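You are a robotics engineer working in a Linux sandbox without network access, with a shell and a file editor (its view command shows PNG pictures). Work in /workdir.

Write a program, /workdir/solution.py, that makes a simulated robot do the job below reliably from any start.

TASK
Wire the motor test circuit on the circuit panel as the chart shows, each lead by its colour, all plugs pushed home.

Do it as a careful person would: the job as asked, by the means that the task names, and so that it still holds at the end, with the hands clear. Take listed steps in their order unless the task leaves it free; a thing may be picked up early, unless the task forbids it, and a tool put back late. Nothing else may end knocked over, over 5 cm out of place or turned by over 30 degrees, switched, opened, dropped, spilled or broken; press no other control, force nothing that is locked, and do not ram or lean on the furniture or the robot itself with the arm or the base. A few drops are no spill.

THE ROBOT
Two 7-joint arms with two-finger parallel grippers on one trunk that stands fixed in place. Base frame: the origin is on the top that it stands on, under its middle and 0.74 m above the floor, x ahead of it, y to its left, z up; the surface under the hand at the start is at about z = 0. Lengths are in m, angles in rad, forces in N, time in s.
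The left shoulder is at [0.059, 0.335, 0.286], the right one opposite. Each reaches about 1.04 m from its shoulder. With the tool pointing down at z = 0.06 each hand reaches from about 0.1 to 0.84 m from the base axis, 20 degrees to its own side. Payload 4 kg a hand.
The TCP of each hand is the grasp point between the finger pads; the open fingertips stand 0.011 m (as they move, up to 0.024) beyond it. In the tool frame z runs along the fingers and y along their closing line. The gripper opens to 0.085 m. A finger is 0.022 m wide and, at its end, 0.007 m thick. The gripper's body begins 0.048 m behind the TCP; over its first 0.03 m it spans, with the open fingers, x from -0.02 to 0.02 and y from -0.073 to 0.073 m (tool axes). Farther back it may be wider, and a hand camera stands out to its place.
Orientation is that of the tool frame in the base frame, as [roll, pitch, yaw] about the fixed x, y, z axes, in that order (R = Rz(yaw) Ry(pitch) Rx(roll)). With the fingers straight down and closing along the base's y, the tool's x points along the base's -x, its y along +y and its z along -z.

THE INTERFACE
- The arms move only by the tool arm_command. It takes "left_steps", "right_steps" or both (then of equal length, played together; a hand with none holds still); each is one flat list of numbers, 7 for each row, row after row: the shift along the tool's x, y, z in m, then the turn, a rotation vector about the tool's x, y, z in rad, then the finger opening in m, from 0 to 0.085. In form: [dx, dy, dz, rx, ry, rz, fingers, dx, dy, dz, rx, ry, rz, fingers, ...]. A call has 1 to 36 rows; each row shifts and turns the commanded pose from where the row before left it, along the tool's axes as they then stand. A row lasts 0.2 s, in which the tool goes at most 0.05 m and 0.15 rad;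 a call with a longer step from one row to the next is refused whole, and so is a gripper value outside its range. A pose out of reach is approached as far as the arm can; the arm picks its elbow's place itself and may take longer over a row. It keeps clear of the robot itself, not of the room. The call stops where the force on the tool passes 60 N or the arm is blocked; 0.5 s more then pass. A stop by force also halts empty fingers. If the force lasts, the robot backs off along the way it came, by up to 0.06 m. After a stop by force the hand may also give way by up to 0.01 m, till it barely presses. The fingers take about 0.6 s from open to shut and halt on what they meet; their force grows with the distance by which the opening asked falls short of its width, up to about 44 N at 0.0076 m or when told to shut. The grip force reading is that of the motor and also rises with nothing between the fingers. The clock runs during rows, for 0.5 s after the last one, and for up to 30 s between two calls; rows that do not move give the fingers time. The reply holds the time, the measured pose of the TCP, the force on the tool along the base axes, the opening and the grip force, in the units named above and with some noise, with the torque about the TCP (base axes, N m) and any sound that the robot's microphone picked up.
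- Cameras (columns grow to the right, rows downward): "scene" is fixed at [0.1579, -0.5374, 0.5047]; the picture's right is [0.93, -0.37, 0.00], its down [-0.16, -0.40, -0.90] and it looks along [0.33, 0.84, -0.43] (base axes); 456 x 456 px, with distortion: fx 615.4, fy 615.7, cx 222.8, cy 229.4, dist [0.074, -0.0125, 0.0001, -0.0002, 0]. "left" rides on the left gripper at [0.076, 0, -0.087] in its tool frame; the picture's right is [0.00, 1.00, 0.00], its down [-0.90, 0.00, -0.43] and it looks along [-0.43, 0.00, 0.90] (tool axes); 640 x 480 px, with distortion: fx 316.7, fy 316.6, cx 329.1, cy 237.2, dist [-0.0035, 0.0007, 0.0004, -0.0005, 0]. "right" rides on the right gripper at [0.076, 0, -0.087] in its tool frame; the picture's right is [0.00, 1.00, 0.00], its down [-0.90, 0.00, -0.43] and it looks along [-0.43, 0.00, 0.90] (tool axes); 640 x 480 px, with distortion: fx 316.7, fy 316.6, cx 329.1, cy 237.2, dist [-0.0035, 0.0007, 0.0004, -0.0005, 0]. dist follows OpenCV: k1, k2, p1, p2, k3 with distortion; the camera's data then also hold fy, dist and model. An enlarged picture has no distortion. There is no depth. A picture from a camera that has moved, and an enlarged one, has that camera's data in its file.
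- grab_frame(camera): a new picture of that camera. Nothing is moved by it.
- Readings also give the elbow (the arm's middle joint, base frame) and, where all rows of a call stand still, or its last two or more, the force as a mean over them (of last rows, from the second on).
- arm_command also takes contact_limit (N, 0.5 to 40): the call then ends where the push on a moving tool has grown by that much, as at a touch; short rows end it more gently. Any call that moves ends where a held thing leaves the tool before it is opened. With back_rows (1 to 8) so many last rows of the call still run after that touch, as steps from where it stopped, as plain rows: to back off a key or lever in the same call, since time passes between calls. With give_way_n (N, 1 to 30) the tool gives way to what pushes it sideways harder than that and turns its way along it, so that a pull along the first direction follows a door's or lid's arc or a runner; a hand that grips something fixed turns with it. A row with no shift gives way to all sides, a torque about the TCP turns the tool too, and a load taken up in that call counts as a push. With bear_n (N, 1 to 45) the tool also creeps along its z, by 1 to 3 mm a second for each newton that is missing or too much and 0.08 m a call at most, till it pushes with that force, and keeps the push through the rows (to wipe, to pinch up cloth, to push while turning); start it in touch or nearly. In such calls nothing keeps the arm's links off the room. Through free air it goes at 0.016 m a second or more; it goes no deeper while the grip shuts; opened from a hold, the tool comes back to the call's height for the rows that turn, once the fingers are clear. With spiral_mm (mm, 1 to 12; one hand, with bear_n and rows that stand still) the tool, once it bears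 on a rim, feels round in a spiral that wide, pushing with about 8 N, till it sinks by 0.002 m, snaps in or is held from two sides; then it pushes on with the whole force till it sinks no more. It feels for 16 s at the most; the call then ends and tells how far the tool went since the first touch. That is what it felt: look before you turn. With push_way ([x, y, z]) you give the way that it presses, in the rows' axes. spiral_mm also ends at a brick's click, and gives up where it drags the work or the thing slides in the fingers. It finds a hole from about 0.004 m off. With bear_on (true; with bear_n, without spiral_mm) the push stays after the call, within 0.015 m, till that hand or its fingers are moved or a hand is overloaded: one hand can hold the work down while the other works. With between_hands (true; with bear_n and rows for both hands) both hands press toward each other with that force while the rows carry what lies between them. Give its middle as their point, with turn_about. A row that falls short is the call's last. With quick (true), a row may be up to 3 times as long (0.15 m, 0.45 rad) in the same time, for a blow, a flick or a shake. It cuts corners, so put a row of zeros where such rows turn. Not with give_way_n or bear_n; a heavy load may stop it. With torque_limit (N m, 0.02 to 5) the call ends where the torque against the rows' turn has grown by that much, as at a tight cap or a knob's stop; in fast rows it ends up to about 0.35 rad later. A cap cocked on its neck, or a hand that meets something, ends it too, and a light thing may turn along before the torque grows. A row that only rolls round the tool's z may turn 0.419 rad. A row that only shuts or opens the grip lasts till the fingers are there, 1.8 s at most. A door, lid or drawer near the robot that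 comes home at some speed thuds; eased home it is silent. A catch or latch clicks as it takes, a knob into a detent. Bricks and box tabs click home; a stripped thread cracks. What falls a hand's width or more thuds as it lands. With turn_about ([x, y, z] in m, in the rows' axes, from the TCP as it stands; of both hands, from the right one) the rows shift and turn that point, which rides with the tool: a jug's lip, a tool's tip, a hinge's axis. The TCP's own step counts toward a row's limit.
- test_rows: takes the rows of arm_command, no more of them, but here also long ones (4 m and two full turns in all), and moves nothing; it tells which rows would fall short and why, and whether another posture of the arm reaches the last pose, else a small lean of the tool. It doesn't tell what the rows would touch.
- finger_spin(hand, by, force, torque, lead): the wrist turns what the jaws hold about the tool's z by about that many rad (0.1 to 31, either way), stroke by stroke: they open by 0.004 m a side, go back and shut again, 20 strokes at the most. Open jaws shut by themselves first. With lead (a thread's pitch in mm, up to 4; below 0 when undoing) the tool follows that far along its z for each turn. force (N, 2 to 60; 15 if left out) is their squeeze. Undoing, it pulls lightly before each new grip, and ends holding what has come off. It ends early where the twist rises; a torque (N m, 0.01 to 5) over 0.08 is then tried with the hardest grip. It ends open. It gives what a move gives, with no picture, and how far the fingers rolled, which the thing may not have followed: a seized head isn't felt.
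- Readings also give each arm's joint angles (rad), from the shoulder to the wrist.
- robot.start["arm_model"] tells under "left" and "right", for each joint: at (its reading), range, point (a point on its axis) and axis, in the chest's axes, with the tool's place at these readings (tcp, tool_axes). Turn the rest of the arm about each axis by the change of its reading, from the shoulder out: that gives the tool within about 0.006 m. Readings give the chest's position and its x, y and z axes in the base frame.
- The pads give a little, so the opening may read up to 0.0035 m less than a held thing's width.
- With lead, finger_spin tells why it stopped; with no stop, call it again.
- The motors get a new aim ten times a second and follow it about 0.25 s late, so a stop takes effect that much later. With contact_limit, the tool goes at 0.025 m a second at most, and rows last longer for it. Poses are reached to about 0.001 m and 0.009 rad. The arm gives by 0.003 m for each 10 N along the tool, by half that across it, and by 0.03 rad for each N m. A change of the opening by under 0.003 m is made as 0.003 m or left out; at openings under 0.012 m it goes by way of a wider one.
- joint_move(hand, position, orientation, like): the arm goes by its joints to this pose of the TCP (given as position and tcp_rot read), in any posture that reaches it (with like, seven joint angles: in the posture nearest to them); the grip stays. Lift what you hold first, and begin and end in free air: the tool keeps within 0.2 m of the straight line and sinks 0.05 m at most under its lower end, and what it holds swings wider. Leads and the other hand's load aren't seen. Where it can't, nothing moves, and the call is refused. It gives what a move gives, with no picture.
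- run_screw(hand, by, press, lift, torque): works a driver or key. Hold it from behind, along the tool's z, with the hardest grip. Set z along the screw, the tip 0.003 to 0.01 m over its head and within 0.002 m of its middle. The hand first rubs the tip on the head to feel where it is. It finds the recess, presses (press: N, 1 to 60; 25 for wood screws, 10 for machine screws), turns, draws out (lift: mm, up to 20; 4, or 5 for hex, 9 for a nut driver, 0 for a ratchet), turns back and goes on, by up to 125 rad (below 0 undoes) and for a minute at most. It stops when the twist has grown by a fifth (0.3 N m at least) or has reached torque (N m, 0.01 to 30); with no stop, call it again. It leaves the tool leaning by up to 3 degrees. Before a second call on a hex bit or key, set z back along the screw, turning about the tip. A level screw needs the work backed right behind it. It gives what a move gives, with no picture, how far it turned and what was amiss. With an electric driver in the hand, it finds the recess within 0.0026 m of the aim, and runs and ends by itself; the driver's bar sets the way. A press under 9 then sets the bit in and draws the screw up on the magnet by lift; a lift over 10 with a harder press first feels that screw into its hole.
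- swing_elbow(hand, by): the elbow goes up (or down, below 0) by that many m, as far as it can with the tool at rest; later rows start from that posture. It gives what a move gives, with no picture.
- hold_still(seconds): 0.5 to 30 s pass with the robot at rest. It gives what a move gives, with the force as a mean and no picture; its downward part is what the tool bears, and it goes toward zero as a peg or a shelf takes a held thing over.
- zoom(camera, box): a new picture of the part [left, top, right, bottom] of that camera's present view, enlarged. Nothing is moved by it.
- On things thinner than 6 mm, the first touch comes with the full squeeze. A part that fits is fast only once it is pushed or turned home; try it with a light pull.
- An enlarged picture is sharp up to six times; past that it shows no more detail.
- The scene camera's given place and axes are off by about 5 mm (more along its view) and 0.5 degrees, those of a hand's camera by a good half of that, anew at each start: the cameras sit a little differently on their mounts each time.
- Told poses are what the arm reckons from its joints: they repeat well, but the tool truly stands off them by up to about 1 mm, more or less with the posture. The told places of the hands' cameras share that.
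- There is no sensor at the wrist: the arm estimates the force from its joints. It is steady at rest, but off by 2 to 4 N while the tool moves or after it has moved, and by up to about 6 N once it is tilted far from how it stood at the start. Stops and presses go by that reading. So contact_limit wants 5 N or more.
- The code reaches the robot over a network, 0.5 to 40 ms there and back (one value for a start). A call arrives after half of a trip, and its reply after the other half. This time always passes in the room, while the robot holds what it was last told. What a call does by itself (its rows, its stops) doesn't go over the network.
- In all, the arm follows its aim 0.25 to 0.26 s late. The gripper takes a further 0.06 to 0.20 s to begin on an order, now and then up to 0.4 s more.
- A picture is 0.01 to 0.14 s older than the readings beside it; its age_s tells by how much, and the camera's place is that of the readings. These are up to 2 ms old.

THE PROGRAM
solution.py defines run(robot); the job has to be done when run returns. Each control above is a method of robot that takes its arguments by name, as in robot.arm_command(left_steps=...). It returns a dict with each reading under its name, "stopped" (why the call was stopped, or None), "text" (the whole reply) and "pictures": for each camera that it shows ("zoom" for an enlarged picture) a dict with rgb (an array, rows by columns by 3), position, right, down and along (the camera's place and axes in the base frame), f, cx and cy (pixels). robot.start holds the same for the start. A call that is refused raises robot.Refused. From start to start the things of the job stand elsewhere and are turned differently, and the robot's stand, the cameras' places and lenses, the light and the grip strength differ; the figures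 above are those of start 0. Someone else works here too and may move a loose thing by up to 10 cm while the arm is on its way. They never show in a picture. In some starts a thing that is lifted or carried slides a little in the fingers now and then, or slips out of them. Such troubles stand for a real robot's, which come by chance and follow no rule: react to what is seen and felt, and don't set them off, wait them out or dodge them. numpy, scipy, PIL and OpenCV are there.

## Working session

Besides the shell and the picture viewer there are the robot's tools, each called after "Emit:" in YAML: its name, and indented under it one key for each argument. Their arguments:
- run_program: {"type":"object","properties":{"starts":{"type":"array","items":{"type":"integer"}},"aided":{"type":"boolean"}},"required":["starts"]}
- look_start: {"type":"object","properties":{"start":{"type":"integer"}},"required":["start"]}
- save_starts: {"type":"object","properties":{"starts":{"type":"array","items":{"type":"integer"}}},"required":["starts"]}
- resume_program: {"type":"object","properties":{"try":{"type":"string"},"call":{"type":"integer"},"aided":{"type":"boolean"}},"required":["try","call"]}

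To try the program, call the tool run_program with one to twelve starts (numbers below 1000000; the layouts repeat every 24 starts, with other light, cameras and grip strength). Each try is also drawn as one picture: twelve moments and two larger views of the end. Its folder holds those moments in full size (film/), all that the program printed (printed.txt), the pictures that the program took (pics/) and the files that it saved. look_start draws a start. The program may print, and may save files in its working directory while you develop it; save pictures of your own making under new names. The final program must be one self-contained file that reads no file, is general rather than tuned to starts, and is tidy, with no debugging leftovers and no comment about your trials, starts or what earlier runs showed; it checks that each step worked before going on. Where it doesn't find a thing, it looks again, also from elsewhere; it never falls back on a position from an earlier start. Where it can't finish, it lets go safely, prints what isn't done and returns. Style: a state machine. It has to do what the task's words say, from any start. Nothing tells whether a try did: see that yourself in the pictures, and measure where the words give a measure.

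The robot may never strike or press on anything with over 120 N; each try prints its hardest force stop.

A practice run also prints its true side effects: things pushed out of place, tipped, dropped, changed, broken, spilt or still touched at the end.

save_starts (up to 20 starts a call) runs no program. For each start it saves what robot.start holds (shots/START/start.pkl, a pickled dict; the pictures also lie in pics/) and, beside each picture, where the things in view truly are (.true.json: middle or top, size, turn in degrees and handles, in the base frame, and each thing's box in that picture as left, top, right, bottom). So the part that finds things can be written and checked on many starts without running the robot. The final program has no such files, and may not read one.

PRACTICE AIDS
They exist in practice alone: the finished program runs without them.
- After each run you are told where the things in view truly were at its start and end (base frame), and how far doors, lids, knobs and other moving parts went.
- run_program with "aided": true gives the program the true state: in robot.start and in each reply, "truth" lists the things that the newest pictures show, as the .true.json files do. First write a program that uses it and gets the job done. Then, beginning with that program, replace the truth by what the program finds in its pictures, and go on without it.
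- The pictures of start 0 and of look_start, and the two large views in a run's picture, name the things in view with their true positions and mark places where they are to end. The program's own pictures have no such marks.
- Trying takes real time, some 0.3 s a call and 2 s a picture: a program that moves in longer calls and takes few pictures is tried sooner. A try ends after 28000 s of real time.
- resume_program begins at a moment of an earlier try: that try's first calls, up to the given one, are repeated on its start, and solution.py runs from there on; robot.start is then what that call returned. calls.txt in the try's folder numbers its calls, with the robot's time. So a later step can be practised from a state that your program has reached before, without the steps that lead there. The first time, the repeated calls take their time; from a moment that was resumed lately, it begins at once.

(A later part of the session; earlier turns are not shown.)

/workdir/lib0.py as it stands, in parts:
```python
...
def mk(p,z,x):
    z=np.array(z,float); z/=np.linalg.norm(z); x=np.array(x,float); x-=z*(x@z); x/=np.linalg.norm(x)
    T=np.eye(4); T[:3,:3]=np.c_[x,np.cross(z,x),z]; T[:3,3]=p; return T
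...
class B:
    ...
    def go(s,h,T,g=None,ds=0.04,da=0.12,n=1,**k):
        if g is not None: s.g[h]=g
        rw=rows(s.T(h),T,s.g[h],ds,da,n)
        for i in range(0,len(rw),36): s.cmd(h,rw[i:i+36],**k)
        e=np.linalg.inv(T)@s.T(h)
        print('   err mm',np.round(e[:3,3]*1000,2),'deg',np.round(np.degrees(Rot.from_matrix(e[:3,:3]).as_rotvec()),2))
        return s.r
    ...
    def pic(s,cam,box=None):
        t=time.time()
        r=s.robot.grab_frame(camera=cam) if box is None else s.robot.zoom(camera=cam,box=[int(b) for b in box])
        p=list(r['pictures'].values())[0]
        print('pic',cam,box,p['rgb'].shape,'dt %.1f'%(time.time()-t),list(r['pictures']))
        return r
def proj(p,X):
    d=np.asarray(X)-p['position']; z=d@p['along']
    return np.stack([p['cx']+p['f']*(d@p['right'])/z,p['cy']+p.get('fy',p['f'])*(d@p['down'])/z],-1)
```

View /workdir/tmp/m35.png

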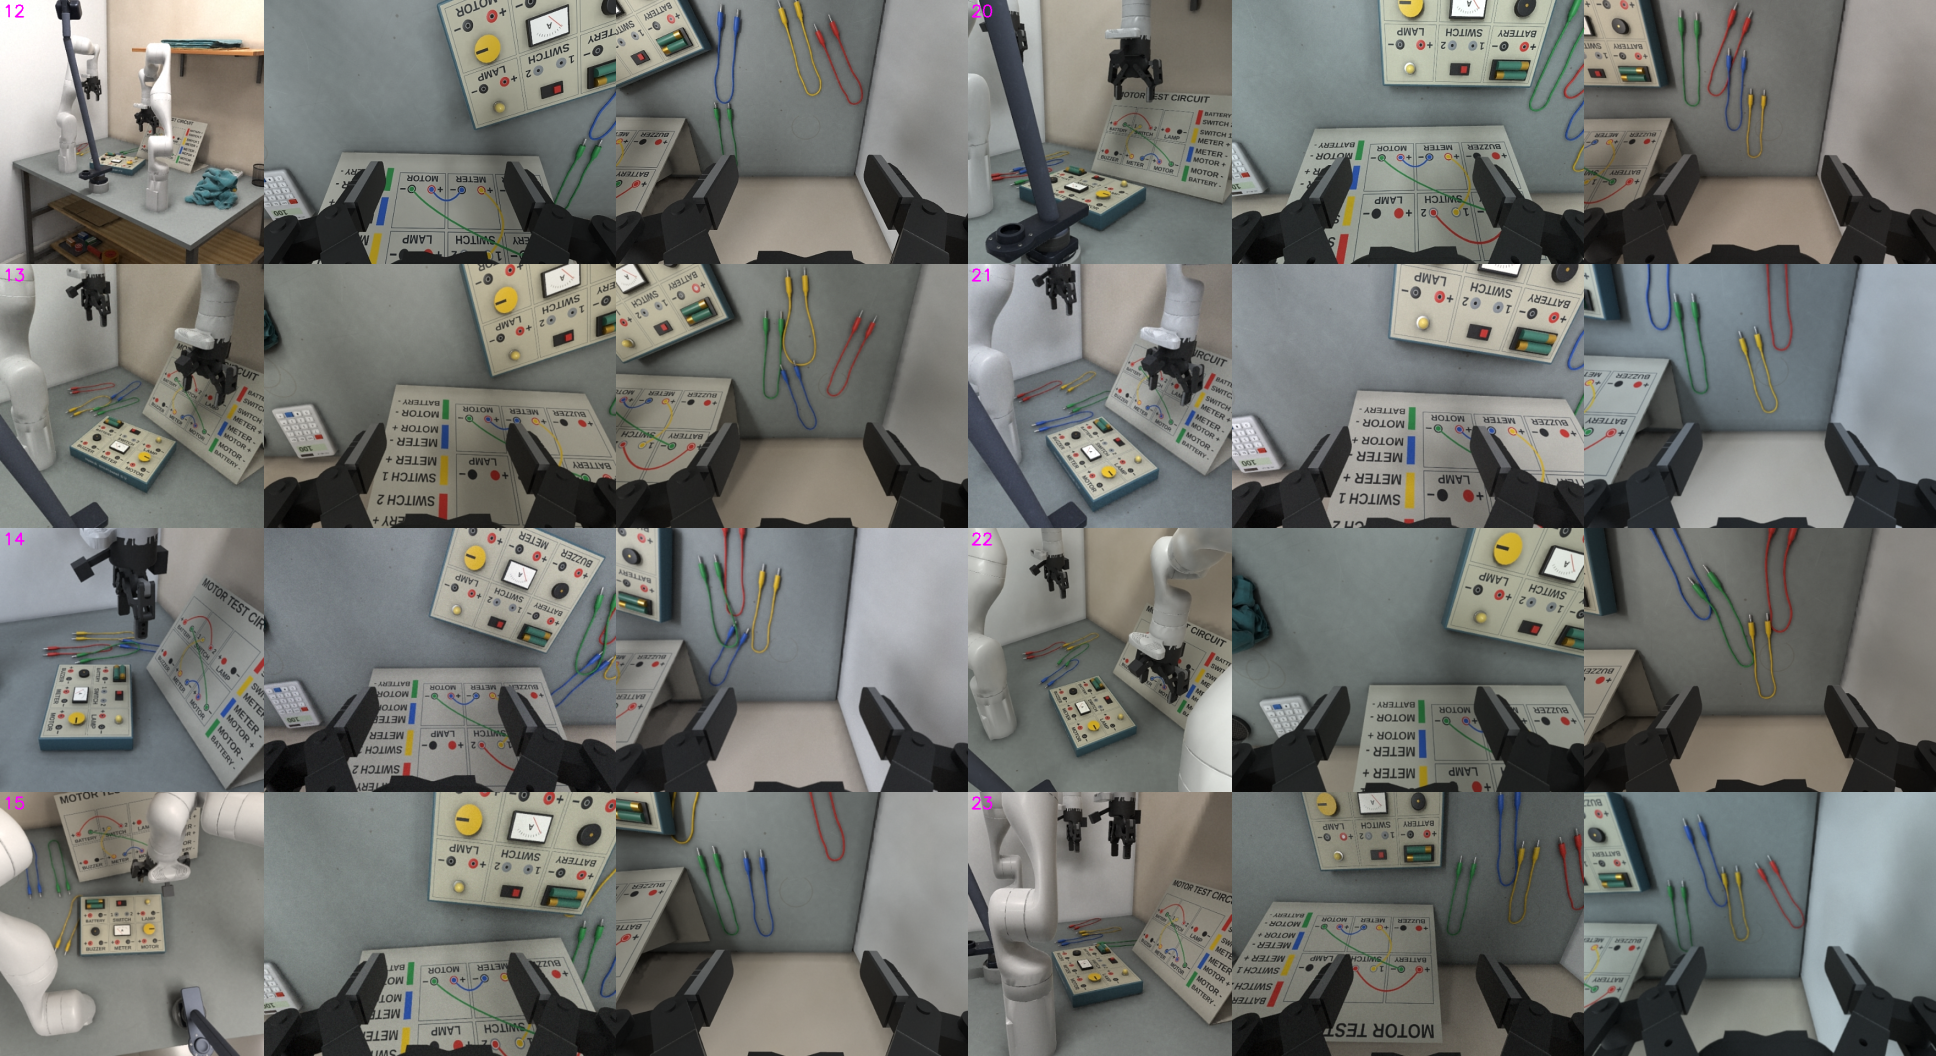

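Emit:
run_program:
  starts: [0]
  aided: true

```text
start 0: the program ran to its end; ended at 5 s after 10 calls; force stops 0; side effects: none; picture: runs/004_start0/film.png
truly, at the start (base frame, m): red patch lead middle [0.373, 0.61, 0.002]; red plug middle [0.269, 0.573, 0.006], turned -62.0 degrees; red plug middle [0.285, 0.543, 0.006], turned -62.0 degrees; yellow patch lead middle [0.402, 0.413, 0.002]; yellow plug middle [0.31, 0.442, 0.006], turned -122.0 degrees; yellow plug middle [0.291, 0.414, 0.006], turned -122.0 degrees; blue patch lead middle [0.555, 0.382, 0.002]; blue plug middle [0.446, 0.398, 0.006], turned -90.0 degrees; blue plug middle [0.446, 0.364, 0.006], turned -90.0 degrees; green patch lead middle [0.561, 0.294, 0.002]; green plug middle [0.458, 0.329, 0.006], turned -103.0 degrees; green plug middle [0.45, 0.296, 0.006], turned -103.0 degrees; wiring chart middle [0.597, 0.049, 0.133], turned -92.0 degrees; circuit panel middle [0.293, 0.138, 0.028], turned -86.0 degrees
truly, at the end (base frame, m): red patch lead middle [0.373, 0.61, 0.002]; red plug middle [0.269, 0.573, 0.006], turned -62.0 degrees; red plug middle [0.285, 0.543, 0.006], turned -62.0 degrees; yellow patch lead middle [0.402, 0.413, 0.002]; yellow plug middle [0.31, 0.442, 0.006], turned -122.0 degrees; yellow plug middle [0.291, 0.414, 0.006], turned -122.0 degrees; blue patch lead middle [0.555, 0.382, 0.002]; blue plug middle [0.446, 0.398, 0.006], turned -90.0 degrees; blue plug middle [0.446, 0.364, 0.006], turned -90.0 degrees; green patch lead middle [0.561, 0.294, 0.002]; green plug middle [0.458, 0.329, 0.006], turned -103.0 degrees; green plug middle [0.45, 0.296, 0.006], turned -103.0 degrees; circuit panel middle [0.293, 0.138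, 0.028], turned -86.0 degrees; wiring chart middle [0.597, 0.049, 0.133], turned -92.0 degrees
.236, -0.382, 0.452, -1.993] None []
   err mm [1.1 0.2 0.6] deg [-0.09 -0.    0.03]
pic left None (480, 640, 3) dt 0.7 ['left']
pic left [np.float64(258.9195545819692), np.float64(134.9231796646903), np.float64(418.9195545819692), np.float64(294.92317966469034)] (480, 640, 3) dt 0.4 ['zoom']
[{'name': 'red patch lead', 'centre': [0.373, 0.61, 0.002], 'corners': [[0.306, 0.555, 0.006], [0.442, 0.634, 0.002], [0.428, 0.655, 0.002], [0.291, 0.585, 0.006]], 'top_z': 0.006}, {'name': 'red plug', 'centre': [0.269, 0.573, 0.006], 'size': [0.011, 0.011, 0.051], 'yaw': -62.0, 'tilt': 90, 'foot_top_z': [0.0, 0.011]}, {'name': 'red plug', 'centre': [0.285, 0.543, 0.006], 'size': [0.011, 0.011, 0.051], 'yaw': -62.0, 'tilt': 90, 'foot_top_z': [0.0, 0.011]}, {'name': 'yellow patch lead', 'centre': [0.402, 0.413, 0.002], 'corners': [[0.312, 0.4, 0.006], [0.473, 0.413, 0.002], [0.469, 0.439, 0.002], [0.33, 0.429, 0.006]], 'top_z': 0.006}, {'name': 'yellow plug', 'centre': [0.31, 0.442, 0.006], 'size': [0.011, 0.011, 0.051], 'yaw': -122.0, 'tilt': 90, 'foot_top_z': [0.0, 0.011]}, {'name': 'yellow plug', 'centre': [0.291, 0.414, 0.006], 'size': [0.011, 0.011, 0.051], 'yaw': -122.0, 'tilt': 90, 'foot_top_z': [0.0, 0.011]}, {'name': 'blue patch lead', 'centre': [0.555, 0.382, 0.002], 'corners': [[0.47, 0.364, 0.006], [0.627, 0.371, 0.002], [0.628, 0.394, 0.002], [0.47, 0.398, 0.006]], 'top_z': 0.006}, {'name': 'blue plug', 'centre': [0.446, 0.398, 0.006], 'size': [0.011, 0.011, 0.051], 'yaw': -90.0, 'tilt': 90, 'foot_top_z': [0.0, 0.011]}, {'name': 'blue plug', 'centre': [0.446, 0.364, 0.006], 'size': [0.011, 0.011, 0.051], 'yaw': -90.0, 'tilt': 90, 'foot_top_z': [0.0, 0.011]}, {'name': 'green patch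 lead', 'centre': [0.561, 0.294, 0.002], 'corners': [[0.625, 0.266, 0.002], [0.63, 0.305, 0.002], [0.482, 0.323, 0.006], [0.474, 0.29, 0.006]], 'top_z': 0.006}, {'name': 'green plug', 'centre': [0.458, 0.329, 0.006], 'size': [0.011, 0.011, 0.051], 'yaw': -103.0, 'tilt': 90, 'foot_top_z': [0.0, 0.011]}, {'name': 'green plug', 'centre': [0.45, 0.296, 0.006], 'size': [0.011, 0.011, 0.051], 'yaw': -103.0, 'tilt': 90, 'foot_top_z': [0.0, 0.011]}, {'name': 'circuit panel', 'centre': [0.293, 0.138, 0.028], 'size': [0.272, 0.198, 0.056], 'yaw': -86.0, 'tilt': 0, 'foot_top_z': [0.0, 0.056]}, {'name': 'wiring chart', 'centre': [0.597, 0.049, 0.133], 'size': [0.42, 0.193, 0.265], 'yaw': -92.0, 'tilt': 0, 'foot_top_z': [0.0, 0.265]}]
pic scene [180, 0, 400, 220] (456, 456, 3) dt 0.3 ['zoom']
```

```bash
cd /workdir; ls -R runs/004_start0; grep -v "^\[{" runs/004_start0/printed.txt | cut -c1-600; cat runs/004_start0/calls.txt
```

```text
runs/004_start0:
calls.txt
film
film.png
pics
printed.txt
solution.py

runs/004_start0/film:
00_0s.png
01_0s.png
02_0s.png
03_5s.png
04_5s.png
05_5s.png
06_5s.png
07_5s.png
08_5s.png
09_5s.png
10_5s.png
11_5s.png

runs/004_start0/pics:
000_left.json
000_left.png
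000_right.json
000_right.png
000_scene.json
000_scene.png
003_right.json
003_right.png
004_zoom.json
004_zoom.png
005_zoom.json
005_zoom.png
006_zoom.json
006_zoom.png
009_left.json
009_left.png
010_zoom.json
010_zoom.png
011_zoom.json
011_zoom.png
dict_keys(['stopped', 'text', 't', 'left_position', 'left_tcp_rot', 'left_force', 'left_wrist_torque', 'left_gripper_width', 'left_grasp_force', 'left_joint angles', 'left_elbow', 'right_position', 'right_tcp_rot', 'right_force', 'right_wrist_torque', 'right_gripper_width', 'right_grasp_force', 'right_joint angles', 'right_elbow', 'chest position', 'chest axes', 'truth', 'pictures', 'arm_model'])
right t 1.4 dt 0.7 [0.3298, 0.1383, 0.22] [-3.14, 0.002, 3.141] F [0.3, -0.9, 0.6] w 0.0851 0.0 q [1.054, 0.614, 0.014, 1.281, -0.005, 1.246, 2.1] None []
   err mm [0.2 0.3 0. ] deg [ 0.09 -0.11  0.03]
t: 1.4
left_position: [0.3596, 0.5337, 0.362]
left_tcp_rot: [3.14, 0.0, 3.141]
left_force: [0.0, 0.0, 0.0]
left_wrist_torque: [0.0, -0.02, 0.0]
left_gripper_width: 0.0851
left_grasp_force: 0.0
left_joint angles: [-0.209, 0.115, 0.45, 1.569, -0.049, 1.468, -2.48]
left_elbow: [0.1089, 0.3458, 0.7041]
right_position: [0.3298, 0.1383, 0.22]
right_tcp_rot: [-3.14, 0.002, 3.141]
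right_force: [0.3, -0.9, 0.6]
right_wrist_torque: [0.09, 0.07, 0.07]
right_gripper_width: 0.0851
right_grasp_force: 0.0
right_joint angles: [1.054, 0.614, 0.014, 1.281, -0.005, 1.246, 2.1]
right_elbow: [0.1839, -0.1221, 0.63]
right joints allow a turn about the tool's z of: [5.934, -1.571]
chest position: [-0.0002, 0.0001, 0.286]
chest axes: [[1.0, 0.0, 0.0], [0.0, 1.0, 0.0], [0.0, 0.0, 1.0]]
dict_keys(['stopped', 'text', 't', 'left_position', 'left_tcp_rot', 'left_force', 'left_wrist_torque', 'left_gripper_width', 'left_grasp_force', 'left_joint angles', 'left_elbow', 'right_position', 'right_tcp_rot', 'right_force', 'right_wrist_torque', 'right_gripper_width', 'right_grasp_force', 'right_joint angles', 'right_elbow', "right joints allow a turn about the tool's z of", 'chest position', 'chest axes', 'truth', 'pictures'])
right t 2.7 dt 0.7 [0.31, 0.1371, 0.2003] [3.138, -0.45, -3.137] F [1.0, -1.2, 1.2] w 0.0851 0.1 q [0.833, 0.819, -0.103, 1.065, -0.278, 1.546, 2.279] None []
   err mm [ 0.13 -0.9  -0.27] deg [-0.09  0.25 -0.24]
pic right None (480, 640, 3) dt 0.9 ['right']
taken
dict_keys(['stopped', 'text', 'taken', 'truth', 'pictures'])
pic right [160, 0, 480, 240] (480, 640, 3) dt 0.5 ['zoom']
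1.99 times; it has an f, cx and cy of its own
{'position': array([0.2798, 0.1376, 0.3116]), 'right': array([-0.003 ,  1.    ,  0.0028]), 'down': array([ 1.    ,  0.0031, -0.0062]), 'along': array([-0.0062,  0.0028, -1.    ]), 'f': 630.6, 'cx': 337.7, 'cy': 474.3, 'age_s': 0.042}
pic right [280, 180, 380, 255] (480, 640, 3) dt 0.5 ['zoom']
{'position': array([0.2798, 0.1377, 0.3117]), 'right': array([-0.0031,  1.    ,  0.0029]), 'down': array([ 1.    ,  0.0031, -0.0063]), 'along': array([-0.0063,  0.0029, -1.    ]), 'f': 2023.7, 'cx': 314.1, 'cy': 366.0, 'age_s': 0.016}
pic right [0, 0, 640, 480] (480, 640, 3) dt 0.8 ['zoom']
{'position': array([0.2798, 0.1377, 0.3117]), 'right': array([-0.0031,  1.    ,  0.0029]), 'down': array([ 1.    ,  0.0031, -0.0063]), 'along': array([-0.0064,  0.0029, -1.    ]), 'f': 315.1, 'cx': 328.5, 'cy': 237.4, 'age_s': 0.022}
left t 5.1 dt 1.1 [0.2989, 0.5552, 0.0594] [3.14, 0.0, 3.141] F [-0.3, -0.4, 0.7] w 0.0851 0.1 q [-0.497, 0.506, 0.346, 2.236, -0.382, 0.452, -1.993] None []
   err mm [1.1 0.2 0.6] deg [-0.09 -0.    0.03]
pic left None (480, 640, 3) dt 0.7 ['left']
pic left [np.float64(258.9195545819692), np.float64(134.9231796646903), np.float64(418.9195545819692), np.float64(294.92317966469034)] (480, 640, 3) dt 0.4 ['zoom']
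pic scene [180, 0, 400, 220] (456, 456, 3) dt 0.3 ['zoom']
1 1.4 s arm_command
2 2.7 s arm_command
3 2.7 s grab_frame
4 2.8 s zoom
5 2.8 s zoom
6 2.8 s zoom
7 5.1 s arm_command
8 5.2 s grab_frame
9 5.2 s zoom
10 5.2 s zoom
```

View /workdir/runs/004_start0/pics/003_right.png

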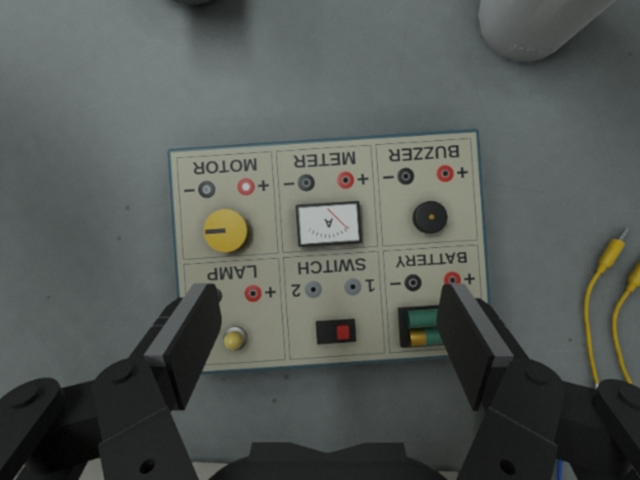

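View /workdir/runs/004_start0/pics/005_zoom.png

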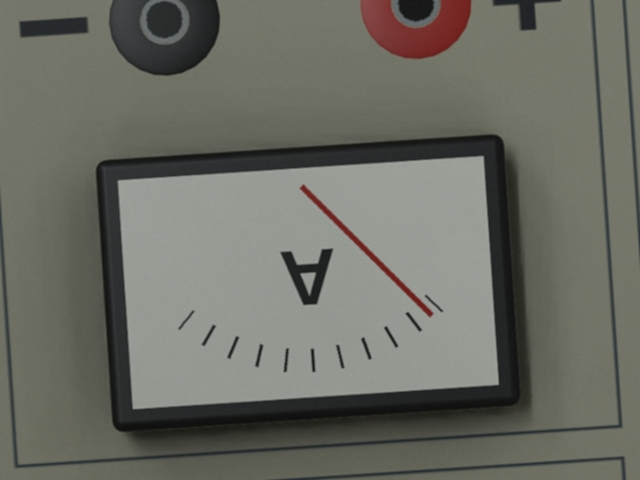

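View /workdir/runs/004_start0/pics/010_zoom.png

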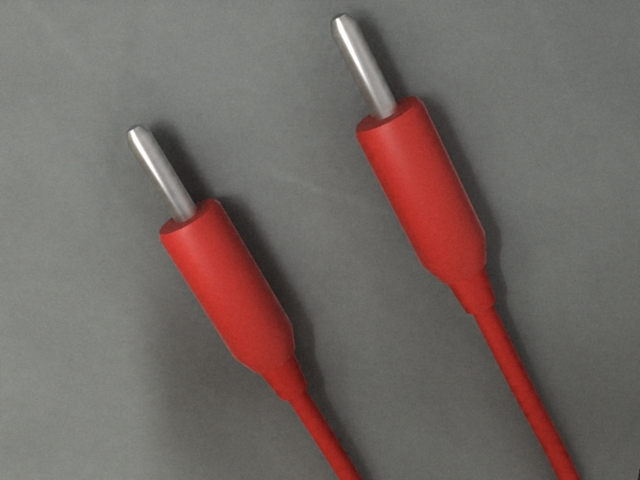

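View /workdir/runs/004_start0/film.png

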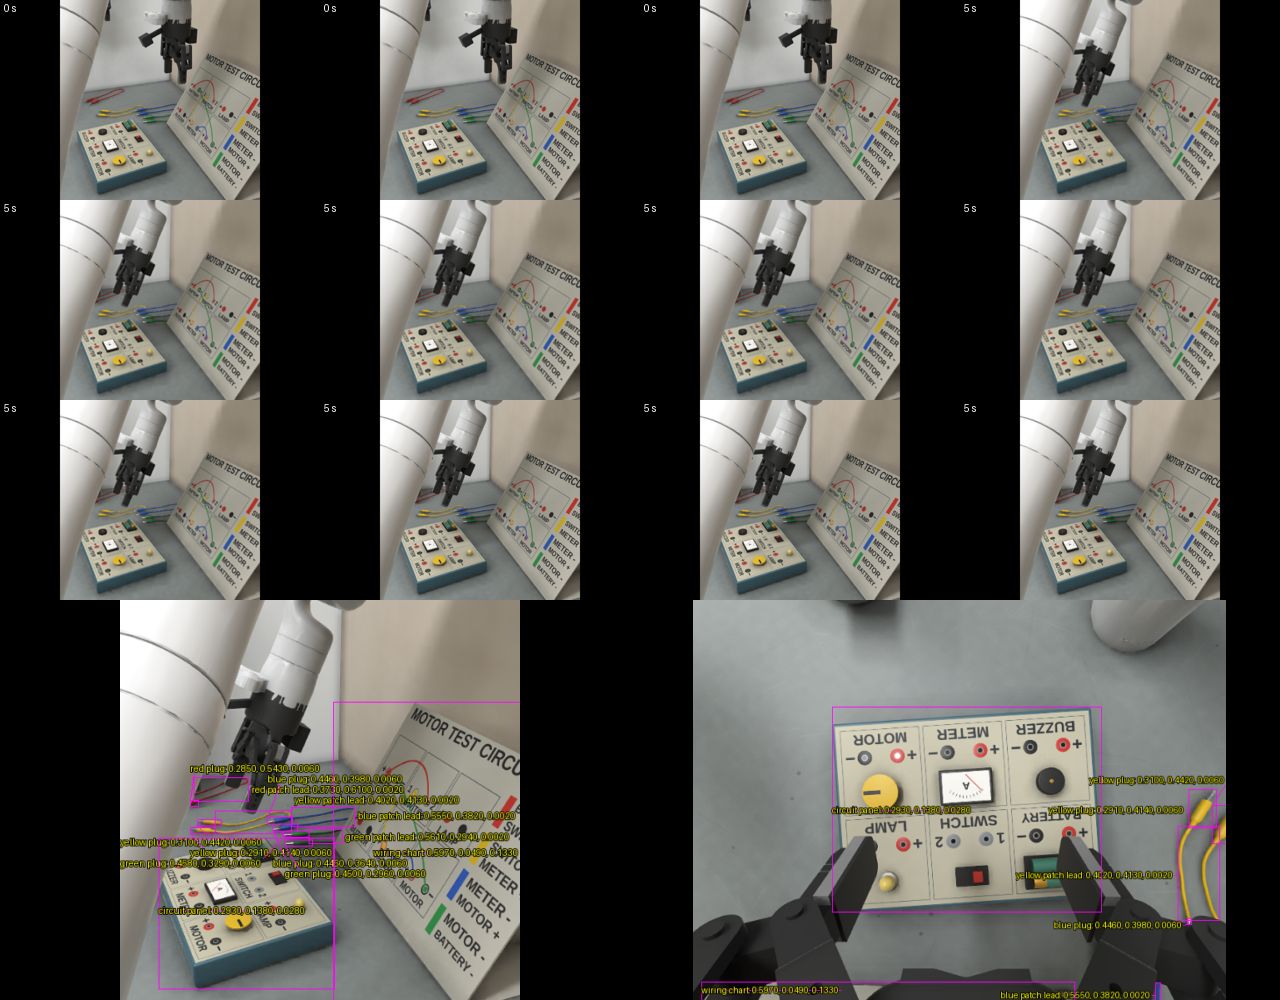

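```bash
cd /workdir; cat >> lib0.py <<'E'
CAM=np.eye(4); CAM[:3,:3]=np.array([[0,1,0],[-0.9026,0,-0.4304],[-0.4304,0,0.9026]]).T; CAM[:3,3]=[0.0756,0,-0.0865]
def lookat(eye,tgt,up):
    # tool pose whose camera sits at eye, looks at tgt, with the picture's top toward up
    z=np.array(tgt,float)-eye; z/=np.linalg.norm(z); d=-np.array(up,float); d-=z*(d@z); d/=np.linalg.norm(d)
    C=np.eye(4); C[:3,:3]=np.c_[np.cross(d,z),d,z]; C[:3,3]=eye
    return C@np.linalg.inv(CAM)
def campose(T):
    C=T@CAM; return dict(position=C[:3,3],right=C[:3,0],down=C[:3,1],along=C[:3,2],f=316.7,cx=329.1,cy=237.2)
def boxof(T,pts,m=5):
    u=proj(campose(T),np.array(pts)); lo=u.min(0)-m; hi=u.max(0)+m
    return [max(0,lo[0]),max(0,lo[1]),min(640,hi[0]),min(480,hi[1])]
E
cat > exp2.py <<'E'
def run(robot):
    b=B(robot)
    c=np.array([0.293,0.138,0.04]); a=np.radians(-86); u=np.array([np.cos(a),np.sin(a),0]); v=np.array([-u[1],u[0],0])
    cs=[c+s*0.136*u+t*0.099*v for s in(-1,1) for t in(-1,1)]
    out=[]
    b.go('left',mk([0.36,0.56,0.36],[0,0,-1],[-1,0,0]))
    for eye,up in [([0.36,0.138,0.30],[-1,0,0]),([0.30,0.138,0.22],[-1,0,0]),([0.16,0.10,0.25],[-1,0,0]),([0.293,0.0,0.25],[0,-1,0]),([0.20,0.0,0.25],[-1,-1,0]),([0.293,0.2,0.28],[0,1,0]),([0.2,0.2,0.28],[-1,1,0])]:
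        eye=np.array(eye); T=lookat(eye,c,up); 
        T2=T.copy(); R=Rot.from_rotvec(T[:3,1]*np.radians(-12)).as_matrix(); T2[:3,:3]=R@T[:3,:3]; T2[:3,3]=eye+R@(T[:3,3]-eye)
        b.go('right',T2); b.r=robot.hold_still(seconds=0.5)
        r=b.pic('right',boxof(b.T('right'),cs)); out.append((b.T('right'),r['pictures']['zoom']))
    pickle.dump(out,open('survey.pkl','wb'))
    # gripper shape
    b.go('right',mk([0.33,0.05,0.25],[0,0,-1],[-1,0,0]),g=0.011)
    T=lookat(np.array([0.33,0.45,0.34]),[0.33,0.05,0.30],[0,0,1]); 
    b.go('left',T)
    out=[]
    for x,g in (([-1,0,0],0.011),([0,-1,0],0.011),([0,-1,0],0.022),([0,-1,0],0.035)):
        b.go('right',mk([0.33,0.05,0.25],[0,0,-1],x),g=g,n=4)
        r=b.pic('left',boxof(b.T('left'),[[0.2,0.05,0.21],[0.46,0.05,0.47]])); out.append((b.T('right'),r['pictures']['zoom']))
    pickle.dump(out,open('grip.pkl','wb'))
E
cat lib0.py exp2.py > solution.py
```

```text
(no output)
```

Emit:
run_program:
  starts: [0]

```text
start 0: the program ran to its end; ended at 37 s after 32 calls; force stops 0; side effects: none; picture: runs/005_start0/film.png
truly, at the start (base frame, m): red patch lead middle [0.373, 0.61, 0.002]; red plug middle [0.269, 0.573, 0.006], turned -62.0 degrees; red plug middle [0.285, 0.543, 0.006], turned -62.0 degrees; yellow patch lead middle [0.402, 0.413, 0.002]; yellow plug middle [0.31, 0.442, 0.006], turned -122.0 degrees; yellow plug middle [0.291, 0.414, 0.006], turned -122.0 degrees; blue patch lead middle [0.555, 0.382, 0.002]; blue plug middle [0.446, 0.398, 0.006], turned -90.0 degrees; blue plug middle [0.446, 0.364, 0.006], turned -90.0 degrees; green patch lead middle [0.561, 0.294, 0.002]; green plug middle [0.458, 0.329, 0.006], turned -103.0 degrees; green plug middle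 [0.45, 0.296, 0.006], turned -103.0 degrees; wiring chart middle [0.597, 0.049, 0.133], turned -92.0 degrees; circuit panel middle [0.293, 0.138, 0.028], turned -86.0 degrees
truly, at the end (base frame, m): red patch lead middle [0.373, 0.61, 0.002]; red plug middle [0.269, 0.573, 0.006], turned -62.0 degrees; red plug middle [0.285, 0.543, 0.006], turned -62.0 degrees; yellow patch lead middle [0.402, 0.413, 0.002]; yellow plug middle [0.31, 0.442, 0.006], turned -122.0 degrees; yellow plug middle [0.291, 0.414, 0.006], turned -122.0 degrees; blue patch lead middle [0.555, 0.382, 0.002]; blue plug middle [0.446, 0.398, 0.006], turned -90.0 degrees; blue plug middle [0.446, 0.364, 0.006], turned -90.0 degrees; green patch lead middle [0.561, 0.294, 0.002]; green plug middle [0.458, 0.329, 0.006], turned -103.0 degrees; green plug middle [0.45, 0.296, 0.006], turned -103.0 degrees; circuit panel middle [0.293, 0.138, 0.028], turned -86.0 degrees; wiring chart middle [0.597, 0.049, 0.133], turned -92.0 degrees
0.318] None []
   err mm [-0.21 -0.1   0.02] deg [ 0.02  0.13 -0.07]
pic right [np.float64(138.7461109508503), 0, np.float64(491.6643737401023), np.float64(321.3315291680224)] (480, 640, 3) dt 0.5 ['zoom']
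right t 23.7 dt 0.9 [0.2682, 0.1403, 0.2095] [3.051, 0.194, 2.335] F [0.2, -2.3, 1.2] w 0.0851 0.1 q [1.031, 0.616, -0.422, 1.403, 0.476, 1.246, 0.782] None []
   err mm [ 0.27 -0.43  0.16] deg [ 0.16 -0.22  0.18]
pic right [np.float64(134.8178867960031), 0, np.float64(545.0715921310355), np.float64(313.1916541503943)] (480, 640, 3) dt 0.5 ['zoom']
right t 26.7 dt 0.9 [0.3307, 0.0506, 0.2499] [3.136, -0.004, -3.136] F [-1.8, 0.1, -1.6] w 0.0112 0.1 q [0.501, 0.518, -0.709, 1.491, 0.34, 1.257, 1.899] None []
   err mm [-0.7  0.6  0.1] deg [-0.32  0.23 -0.32]
left t 29.0 dt 1.4 [0.3501, 0.482, 0.34] [-2.69, -0.581, -2.904] F [0.1, 3.4, 1.6] w 0.0851 0.0 q [-0.454, 0.538, 0.368, 1.299, -0.297, 2.051, -2.712] stopped in row 8 (left hand): the arm was blocked (forearm on something outside); the commanded pose is now the measured one []
   err mm [  86.43  -20.1  -116.61] deg [-54.62 -54.23  37.78]
right t 30.3 dt 0.6 [0.3302, 0.0497, 0.2502] [3.138, -0.002, -3.14] F [-1.0, 0.5, 0.0] w 0.0112 0.1 q [0.503, 0.517, -0.707, 1.492, 0.34, 1.258, 1.895] None []
   err mm [-0.2 -0.3 -0.2] deg [-0.21  0.11 -0.09]
pic left [0, np.float64(28.386939130538593), np.float64(145.3053490836117), np.float64(109.64175379827341)] (480, 640, 3) dt 0.6 ['zoom']
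right t 33.7 dt 1.6 [0.3298, 0.0499, 0.25] [-3.14, -0.002, -1.573] F [-2.1, -1.3, 0.7] w 0.0112 0.1 q [0.258, 0.829, -1.403, 1.484, 0.819, 1.508, 3.061] None []
   err mm [0.1 0.2 0. ] deg [0.09 0.11 0.13]
pic left [0, np.float64(28.36366607232307), np.float64(145.36601187134895), np.float64(109.52986929072725)] (480, 640, 3) dt 0.6 ['zoom']
right t 35.3 dt 0.7 [0.3297, 0.0498, 0.2495] [-3.14, -0.002, -1.571] F [-0.4, -1.0, -0.6] w 0.0224 0.1 q [0.253, 0.869, -1.463, 1.482, 0.864, 1.548, 3.026] None []
   err mm [0.2 0.3 0.5] deg [0.09 0.11 0.01]
pic left [0, np.float64(28.315768000687797), np.float64(145.33981624062767), np.float64(109.47067649465598)] (480, 640, 3) dt 0.5 ['zoom']
right t 37.0 dt 0.8 [0.3297, 0.0498, 0.2494] [-3.14, -0.002, -1.571] F [-0.5, -1.0, -0.6] w 0.0352 0.0 q [0.253, 0.869, -1.463, 1.482, 0.864, 1.548, 3.026] None []
   err mm [0.2 0.3 0.6] deg [0.09 0.11 0.01]
pic left [0, np.float64(28.36366607232307), np.float64(145.36601187134895), np.float64(109.52986929072725)] (480, 640, 3) dt 0.5 ['zoom']
```

```bash
cd /workdir; cut -c1-260 runs/005_start0/printed.txt | grep -v ^pic; ls runs/005_start0 runs/005_start0/pics; python3 - <<'E'
import pickle,cv2,numpy as np
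o=pickle.load(open('runs/005_start0/survey.pkl','rb'))
ims=[p['rgb'] for T,p in o]; ims+= [np.zeros_like(ims[0])]*(9-len(ims))
cv2.imwrite('tmp/a.png',np.vstack([np.hstack(ims[i*3:i*3+3]) for i in range(3)])[:,:,::-1])
E
```

```text
left t 0.8 dt 0.4 [0.3598, 0.5604, 0.3598] [-3.142, 0.0, -3.14] F [0.8, 0.1, 0.1] w 0.0851 0.1 q [-0.262, 0.157, 0.48, 1.531, -0.073, 1.471, -2.4] None []
   err mm [0.2 0.4 0.2] deg [-0.02  0.   -0.09]
right t 2.4 dt 0.8 [0.3857, 0.1383, 0.1886] [3.141, -0.483, -3.14] F [0.5, -0.1, -1.2] w 0.0851 0.1 q [0.756, 1.002, -0.086, 0.733, -0.276, 1.745, 2.328] None []
   err mm [ 0.7   0.3  -0.14] deg [ 0.01 -0.27 -0.08]
right t 4.8 dt 0.6 [0.3491, 0.1375, 0.1162] [-3.142, -0.279, -3.14] F [-0.1, -1.4, 0.3] w 0.0851 0.0 q [0.88, 0.866, -0.028, 1.185, -0.206, 1.272, 2.323] None []
   err mm [ 0.21 -0.5   0.11] deg [ 0.    0.26 -0.09]
right t 7.6 dt 0.9 [0.259, 0.1108, 0.1925] [2.955, 0.316, 3.079] F [1.1, -1.2, 0.8] w 0.0851 0.1 q [1.553, 0.384, 0.321, 1.869, 0.223, 0.654, 1.679] None []
   err mm [0.19 0.39 0.31] deg [ 0.17 -0.01  0.18]
right t 12.0 dt 1.6 [0.2933, 0.1004, 0.1949] [-3.14, 0.353, -1.571] F [-1.2, -1.8, -0.7] w 0.0851 0.1 q [0.188, 0.677, -1.19, 1.841, 0.735, 0.773, 3.058] None []
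   err mm [-0.17 -0.3  -0.63] deg [ 0.1  -0.41  0.01]
right t 15.1 dt 1.0 [0.2693, 0.079, 0.2031] [2.978, 0.412, -2.417] F [0.0, -1.9, 0.0] w 0.0851 0.1 q [0.386, 0.36, -0.892, 2.063, 0.696, 0.489, 2.154] None []
   err mm [-0.81 -0.24 -0.46] deg [-0.09  0.22 -0.28]
right t 20.7 dt 2.1 [0.2929, 0.1227, 0.1948] [3.142, 0.015, 1.572] F [-1.8, -2.3, -0.9] w 0.0851 0.1 q [0.911, 0.602, -0.312, 1.428, 0.197, 1.157, 0.318] None []
   err mm [-0.21 -0.1   0.02] deg [ 0.02  0.13 -0.07]
right t 23.7 dt 0.9 [0.2682, 0.1403, 0.2095] [3.051, 0.194, 2.335] F [0.2, -2.3, 1.2] w 0.0851 0.1 q [1.031, 0.616, -0.422, 1.403, 0.476, 1.246, 0.782] None []
   err mm [ 0.27 -0.43  0.16] deg [ 0.16 -0.22  0.18]
right t 26.7 dt 0.9 [0.3307, 0.0506, 0.2499] [3.136, -0.004, -3.136] F [-1.8, 0.1, -1.6] w 0.0112 0.1 q [0.501, 0.518, -0.709, 1.491, 0.34, 1.257, 1.899] None []
   err mm [-0.7  0.6  0.1] deg [-0.32  0.23 -0.32]
left t 29.0 dt 1.4 [0.3501, 0.482, 0.34] [-2.69, -0.581, -2.904] F [0.1, 3.4, 1.6] w 0.0851 0.0 q [-0.454, 0.538, 0.368, 1.299, -0.297, 2.051, -2.712] stopped in row 8 (left hand): the arm was blocked (forearm on something outside); the commanded pose is now t
   err mm [  86.43  -20.1  -116.61] deg [-54.62 -54.23  37.78]
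right t 30.3 dt 0.6 [0.3302, 0.0497, 0.2502] [3.138, -0.002, -3.14] F [-1.0, 0.5, 0.0] w 0.0112 0.1 q [0.503, 0.517, -0.707, 1.492, 0.34, 1.258, 1.895] None []
   err mm [-0.2 -0.3 -0.2] deg [-0.21  0.11 -0.09]
right t 33.7 dt 1.6 [0.3298, 0.0499, 0.25] [-3.14, -0.002, -1.573] F [-2.1, -1.3, 0.7] w 0.0112 0.1 q [0.258, 0.829, -1.403, 1.484, 0.819, 1.508, 3.061] None []
   err mm [0.1 0.2 0. ] deg [0.09 0.11 0.13]
right t 35.3 dt 0.7 [0.3297, 0.0498, 0.2495] [-3.14, -0.002, -1.571] F [-0.4, -1.0, -0.6] w 0.0224 0.1 q [0.253, 0.869, -1.463, 1.482, 0.864, 1.548, 3.026] None []
   err mm [0.2 0.3 0.5] deg [0.09 0.11 0.01]
right t 37.0 dt 0.8 [0.3297, 0.0498, 0.2494] [-3.14, -0.002, -1.571] F [-0.5, -1.0, -0.6] w 0.0352 0.0 q [0.253, 0.869, -1.463, 1.482, 0.864, 1.548, 3.026] None []
   err mm [0.2 0.3 0.6] deg [0.09 0.11 0.01]
runs/005_start0:
calls.txt
film
film.png
grip.pkl
pics
printed.txt
solution.py
survey.pkl

runs/005_start0/pics:
000_left.json
000_left.png
000_right.json
000_right.png
000_scene.json
000_scene.png
004_zoom.json
004_zoom.png
008_zoom.json
008_zoom.png
011_zoom.json
011_zoom.png
015_zoom.json
015_zoom.png
018_zoom.json
018_zoom.png
022_zoom.json
022_zoom.png
025_zoom.json
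025_zoom.png
030_zoom.json
030_zoom.png
033_zoom.json
033_zoom.png
035_zoom.json
035_zoom.png
037_zoom.json
037_zoom.png
```

View /workdir/tmp/a.png

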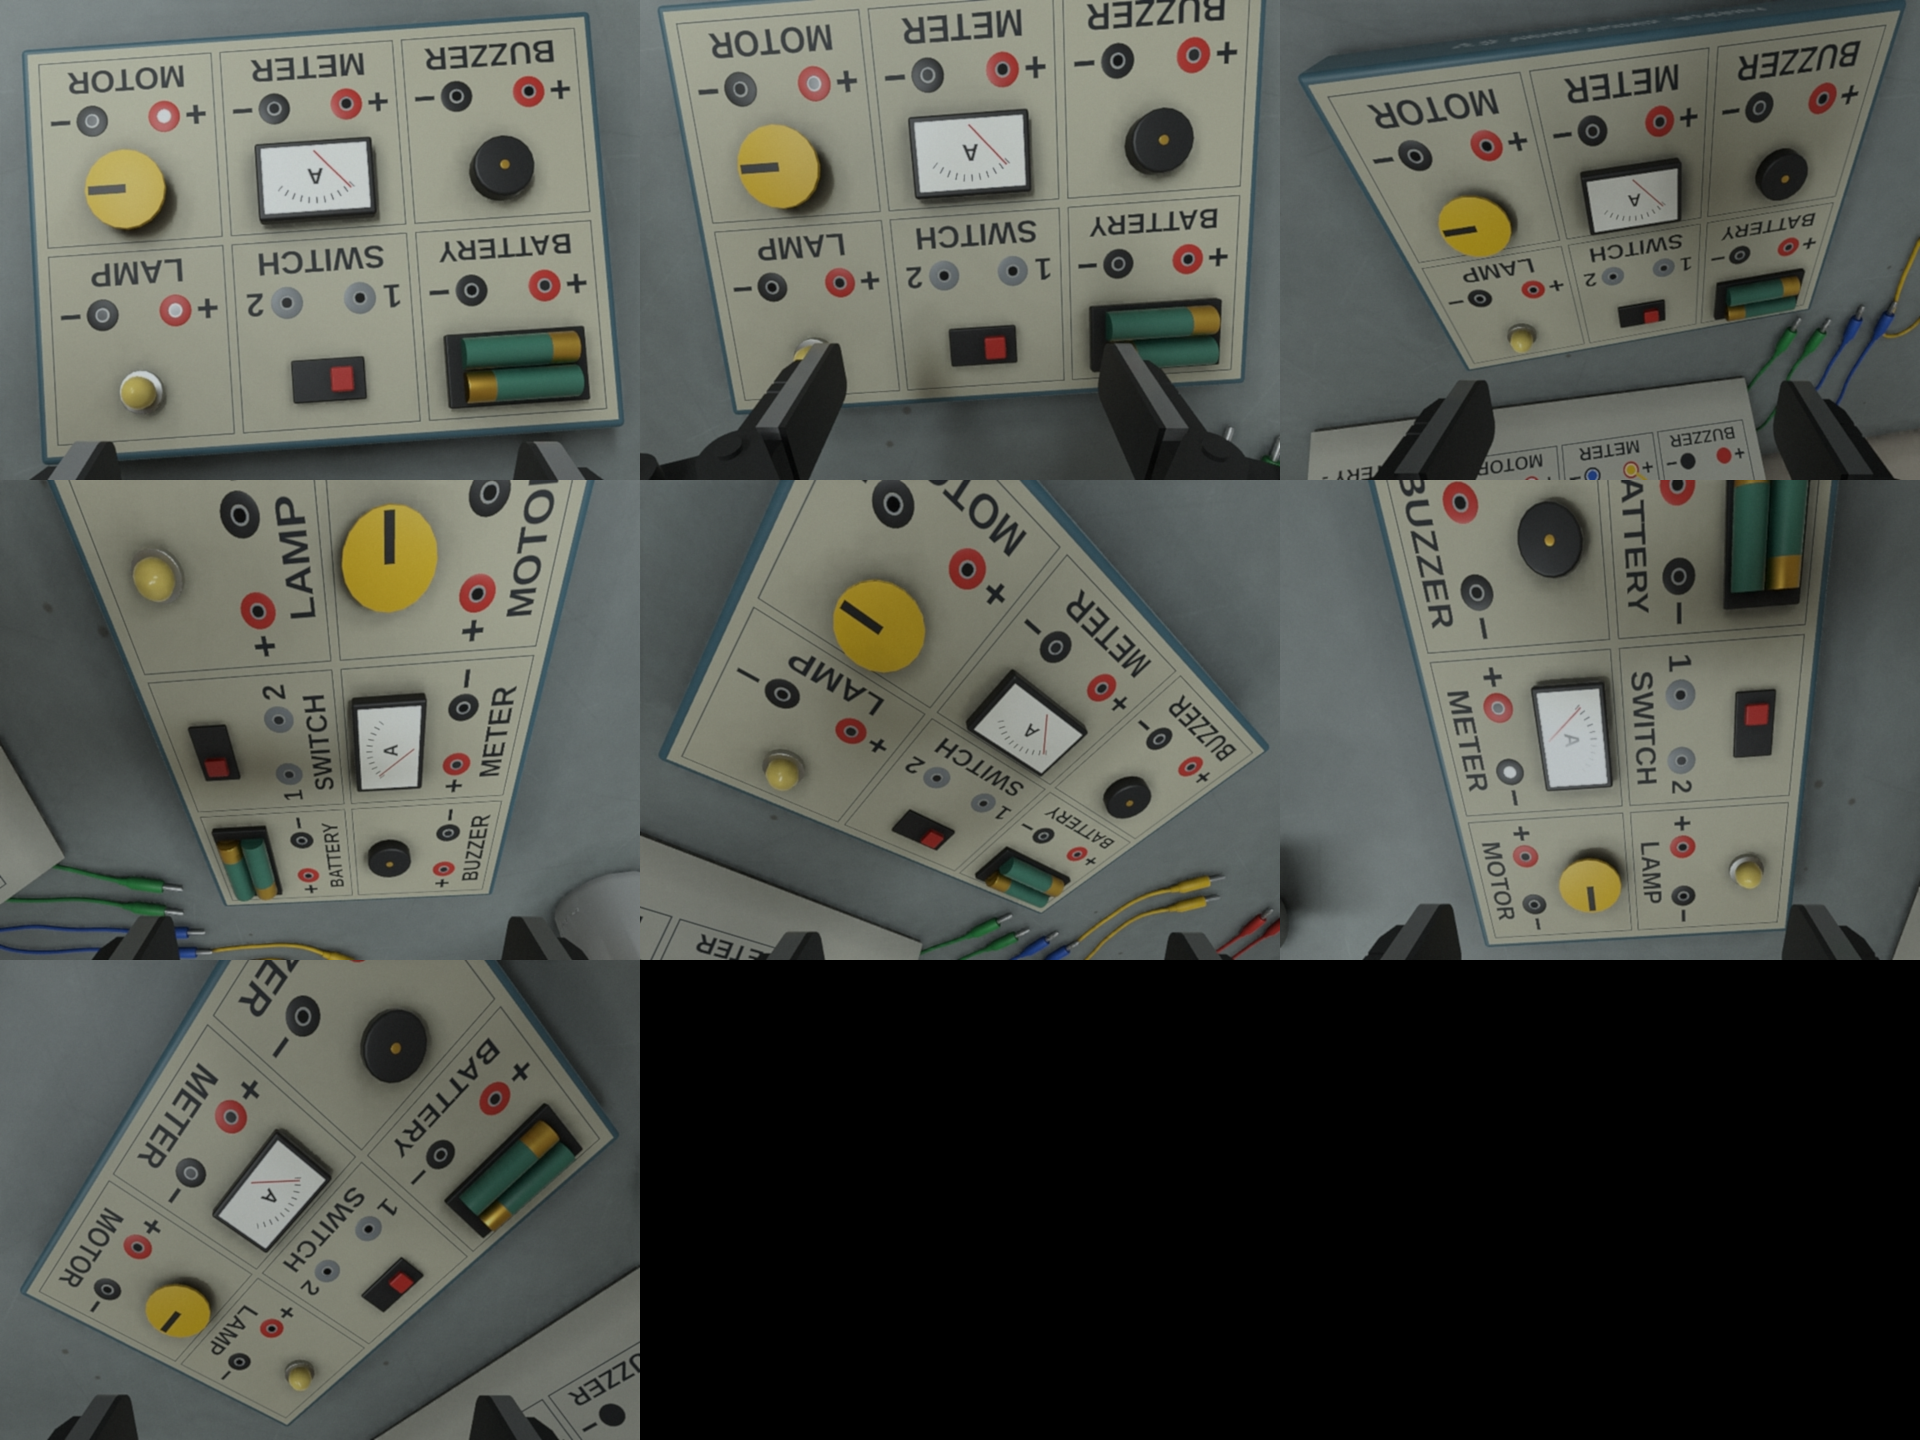

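```bash
cd /workdir; cat > tmp/survey.py <<'E'
import pickle,cv2,numpy as np
from scipy.optimize import least_squares
from scipy.spatial.transform import Rotation as Rot
o=pickle.load(open('runs/005_start0/survey.pkl','rb'))
def proj(p,X):
    d=np.asarray(X)-p['position']; z=d@p['along']
    return np.stack([p['cx']+p['f']*(d@p['right'])/z,p['cy']+p['f']*(d@p['down'])/z],-1)
c=np.array([0.293,0.138,0.0]); a=np.radians(-86); u=np.array([np.cos(a),np.sin(a),0]); v=np.array([-u[1],u[0],0])
def rect(p,z,res=0.0004):
    uu,vv=np.meshgrid(np.arange(-0.145,0.145,res),np.arange(0.11,-0.11,-res))
    X=c+uu[...,None]*u+vv[...,None]*v+[0,0,z]
    m=proj(p,X).astype(np.float32)
    return cv2.remap(p['rgb'],m[...,0],m[...,1],cv2.INTER_LINEAR)
for z in (0.03,0.034,0.036,0.038,0.04,0.042):
    ims=np.array([rect(p,z) for T,p in o],float); g=ims.mean(-1); ok=(g>0).all(0)
    print(z,(g.std(0))[ok].mean())
for T,p in o:
    C=np.eye(4); C[:3,:3]=np.c_[p['right'],p['down'],p['along']]; C[:3,3]=p['position']
    print((np.linalg.inv(T)@C)[:3].round(4).ravel())
cv2.imwrite('tmp/a.png',np.vstack([np.hstack([rect(o[i][1],0.036) for i in r]) for r in((0,2),(4,6))])[:,:,::-1])
E
python3 tmp/survey.py
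```

```text
0.03 23.076411709725623
0.034 20.8673331621554
0.036 19.48073953995232
0.038 19.350553847734773
0.04 19.64480841251348
0.042 20.079036118782614
[ 4.000e-04 -9.030e-01 -4.298e-01  7.520e-02  1.000e+00  1.200e-03
 -1.700e-03  1.000e-03  2.000e-03 -4.298e-01  9.030e-01 -8.720e-02]
[ 5.000e-04 -9.024e-01 -4.308e-01  7.560e-02  1.000e+00  1.000e-03
 -1.100e-03  8.000e-04  1.400e-03 -4.308e-01  9.024e-01 -8.660e-02]
[ 5.0000e-04 -9.0290e-01 -4.2990e-01  7.5800e-02  1.0001e+00  3.0000e-04
  5.0000e-04  6.0000e-04 -4.0000e-04 -4.2990e-01  9.0280e-01 -8.6300e-02]
[ 4.000e-04 -9.032e-01 -4.291e-01  7.600e-02  1.000e+00  5.000e-04
  0.000e+00 -8.000e-04  2.000e-04 -4.291e-01  9.032e-01 -8.650e-02]
[ 1.000e-04 -9.031e-01 -4.294e-01  7.550e-02  9.999e-01  2.000e-04
 -6.000e-04  0.000e+00  7.000e-04 -4.294e-01  9.031e-01 -8.610e-02]
[-5.000e-04 -9.022e-01 -4.313e-01  7.720e-02  1.000e+00 -3.000e-04
 -8.000e-04  9.000e-04  5.000e-04 -4.313e-01  9.022e-01 -8.680e-02]
[-3.000e-04 -9.025e-01 -4.308e-01  7.630e-02  1.000e+00 -6.000e-04
  4.000e-04  1.000e-03 -6.000e-04 -4.307e-01  9.025e-01 -8.640e-02]
```

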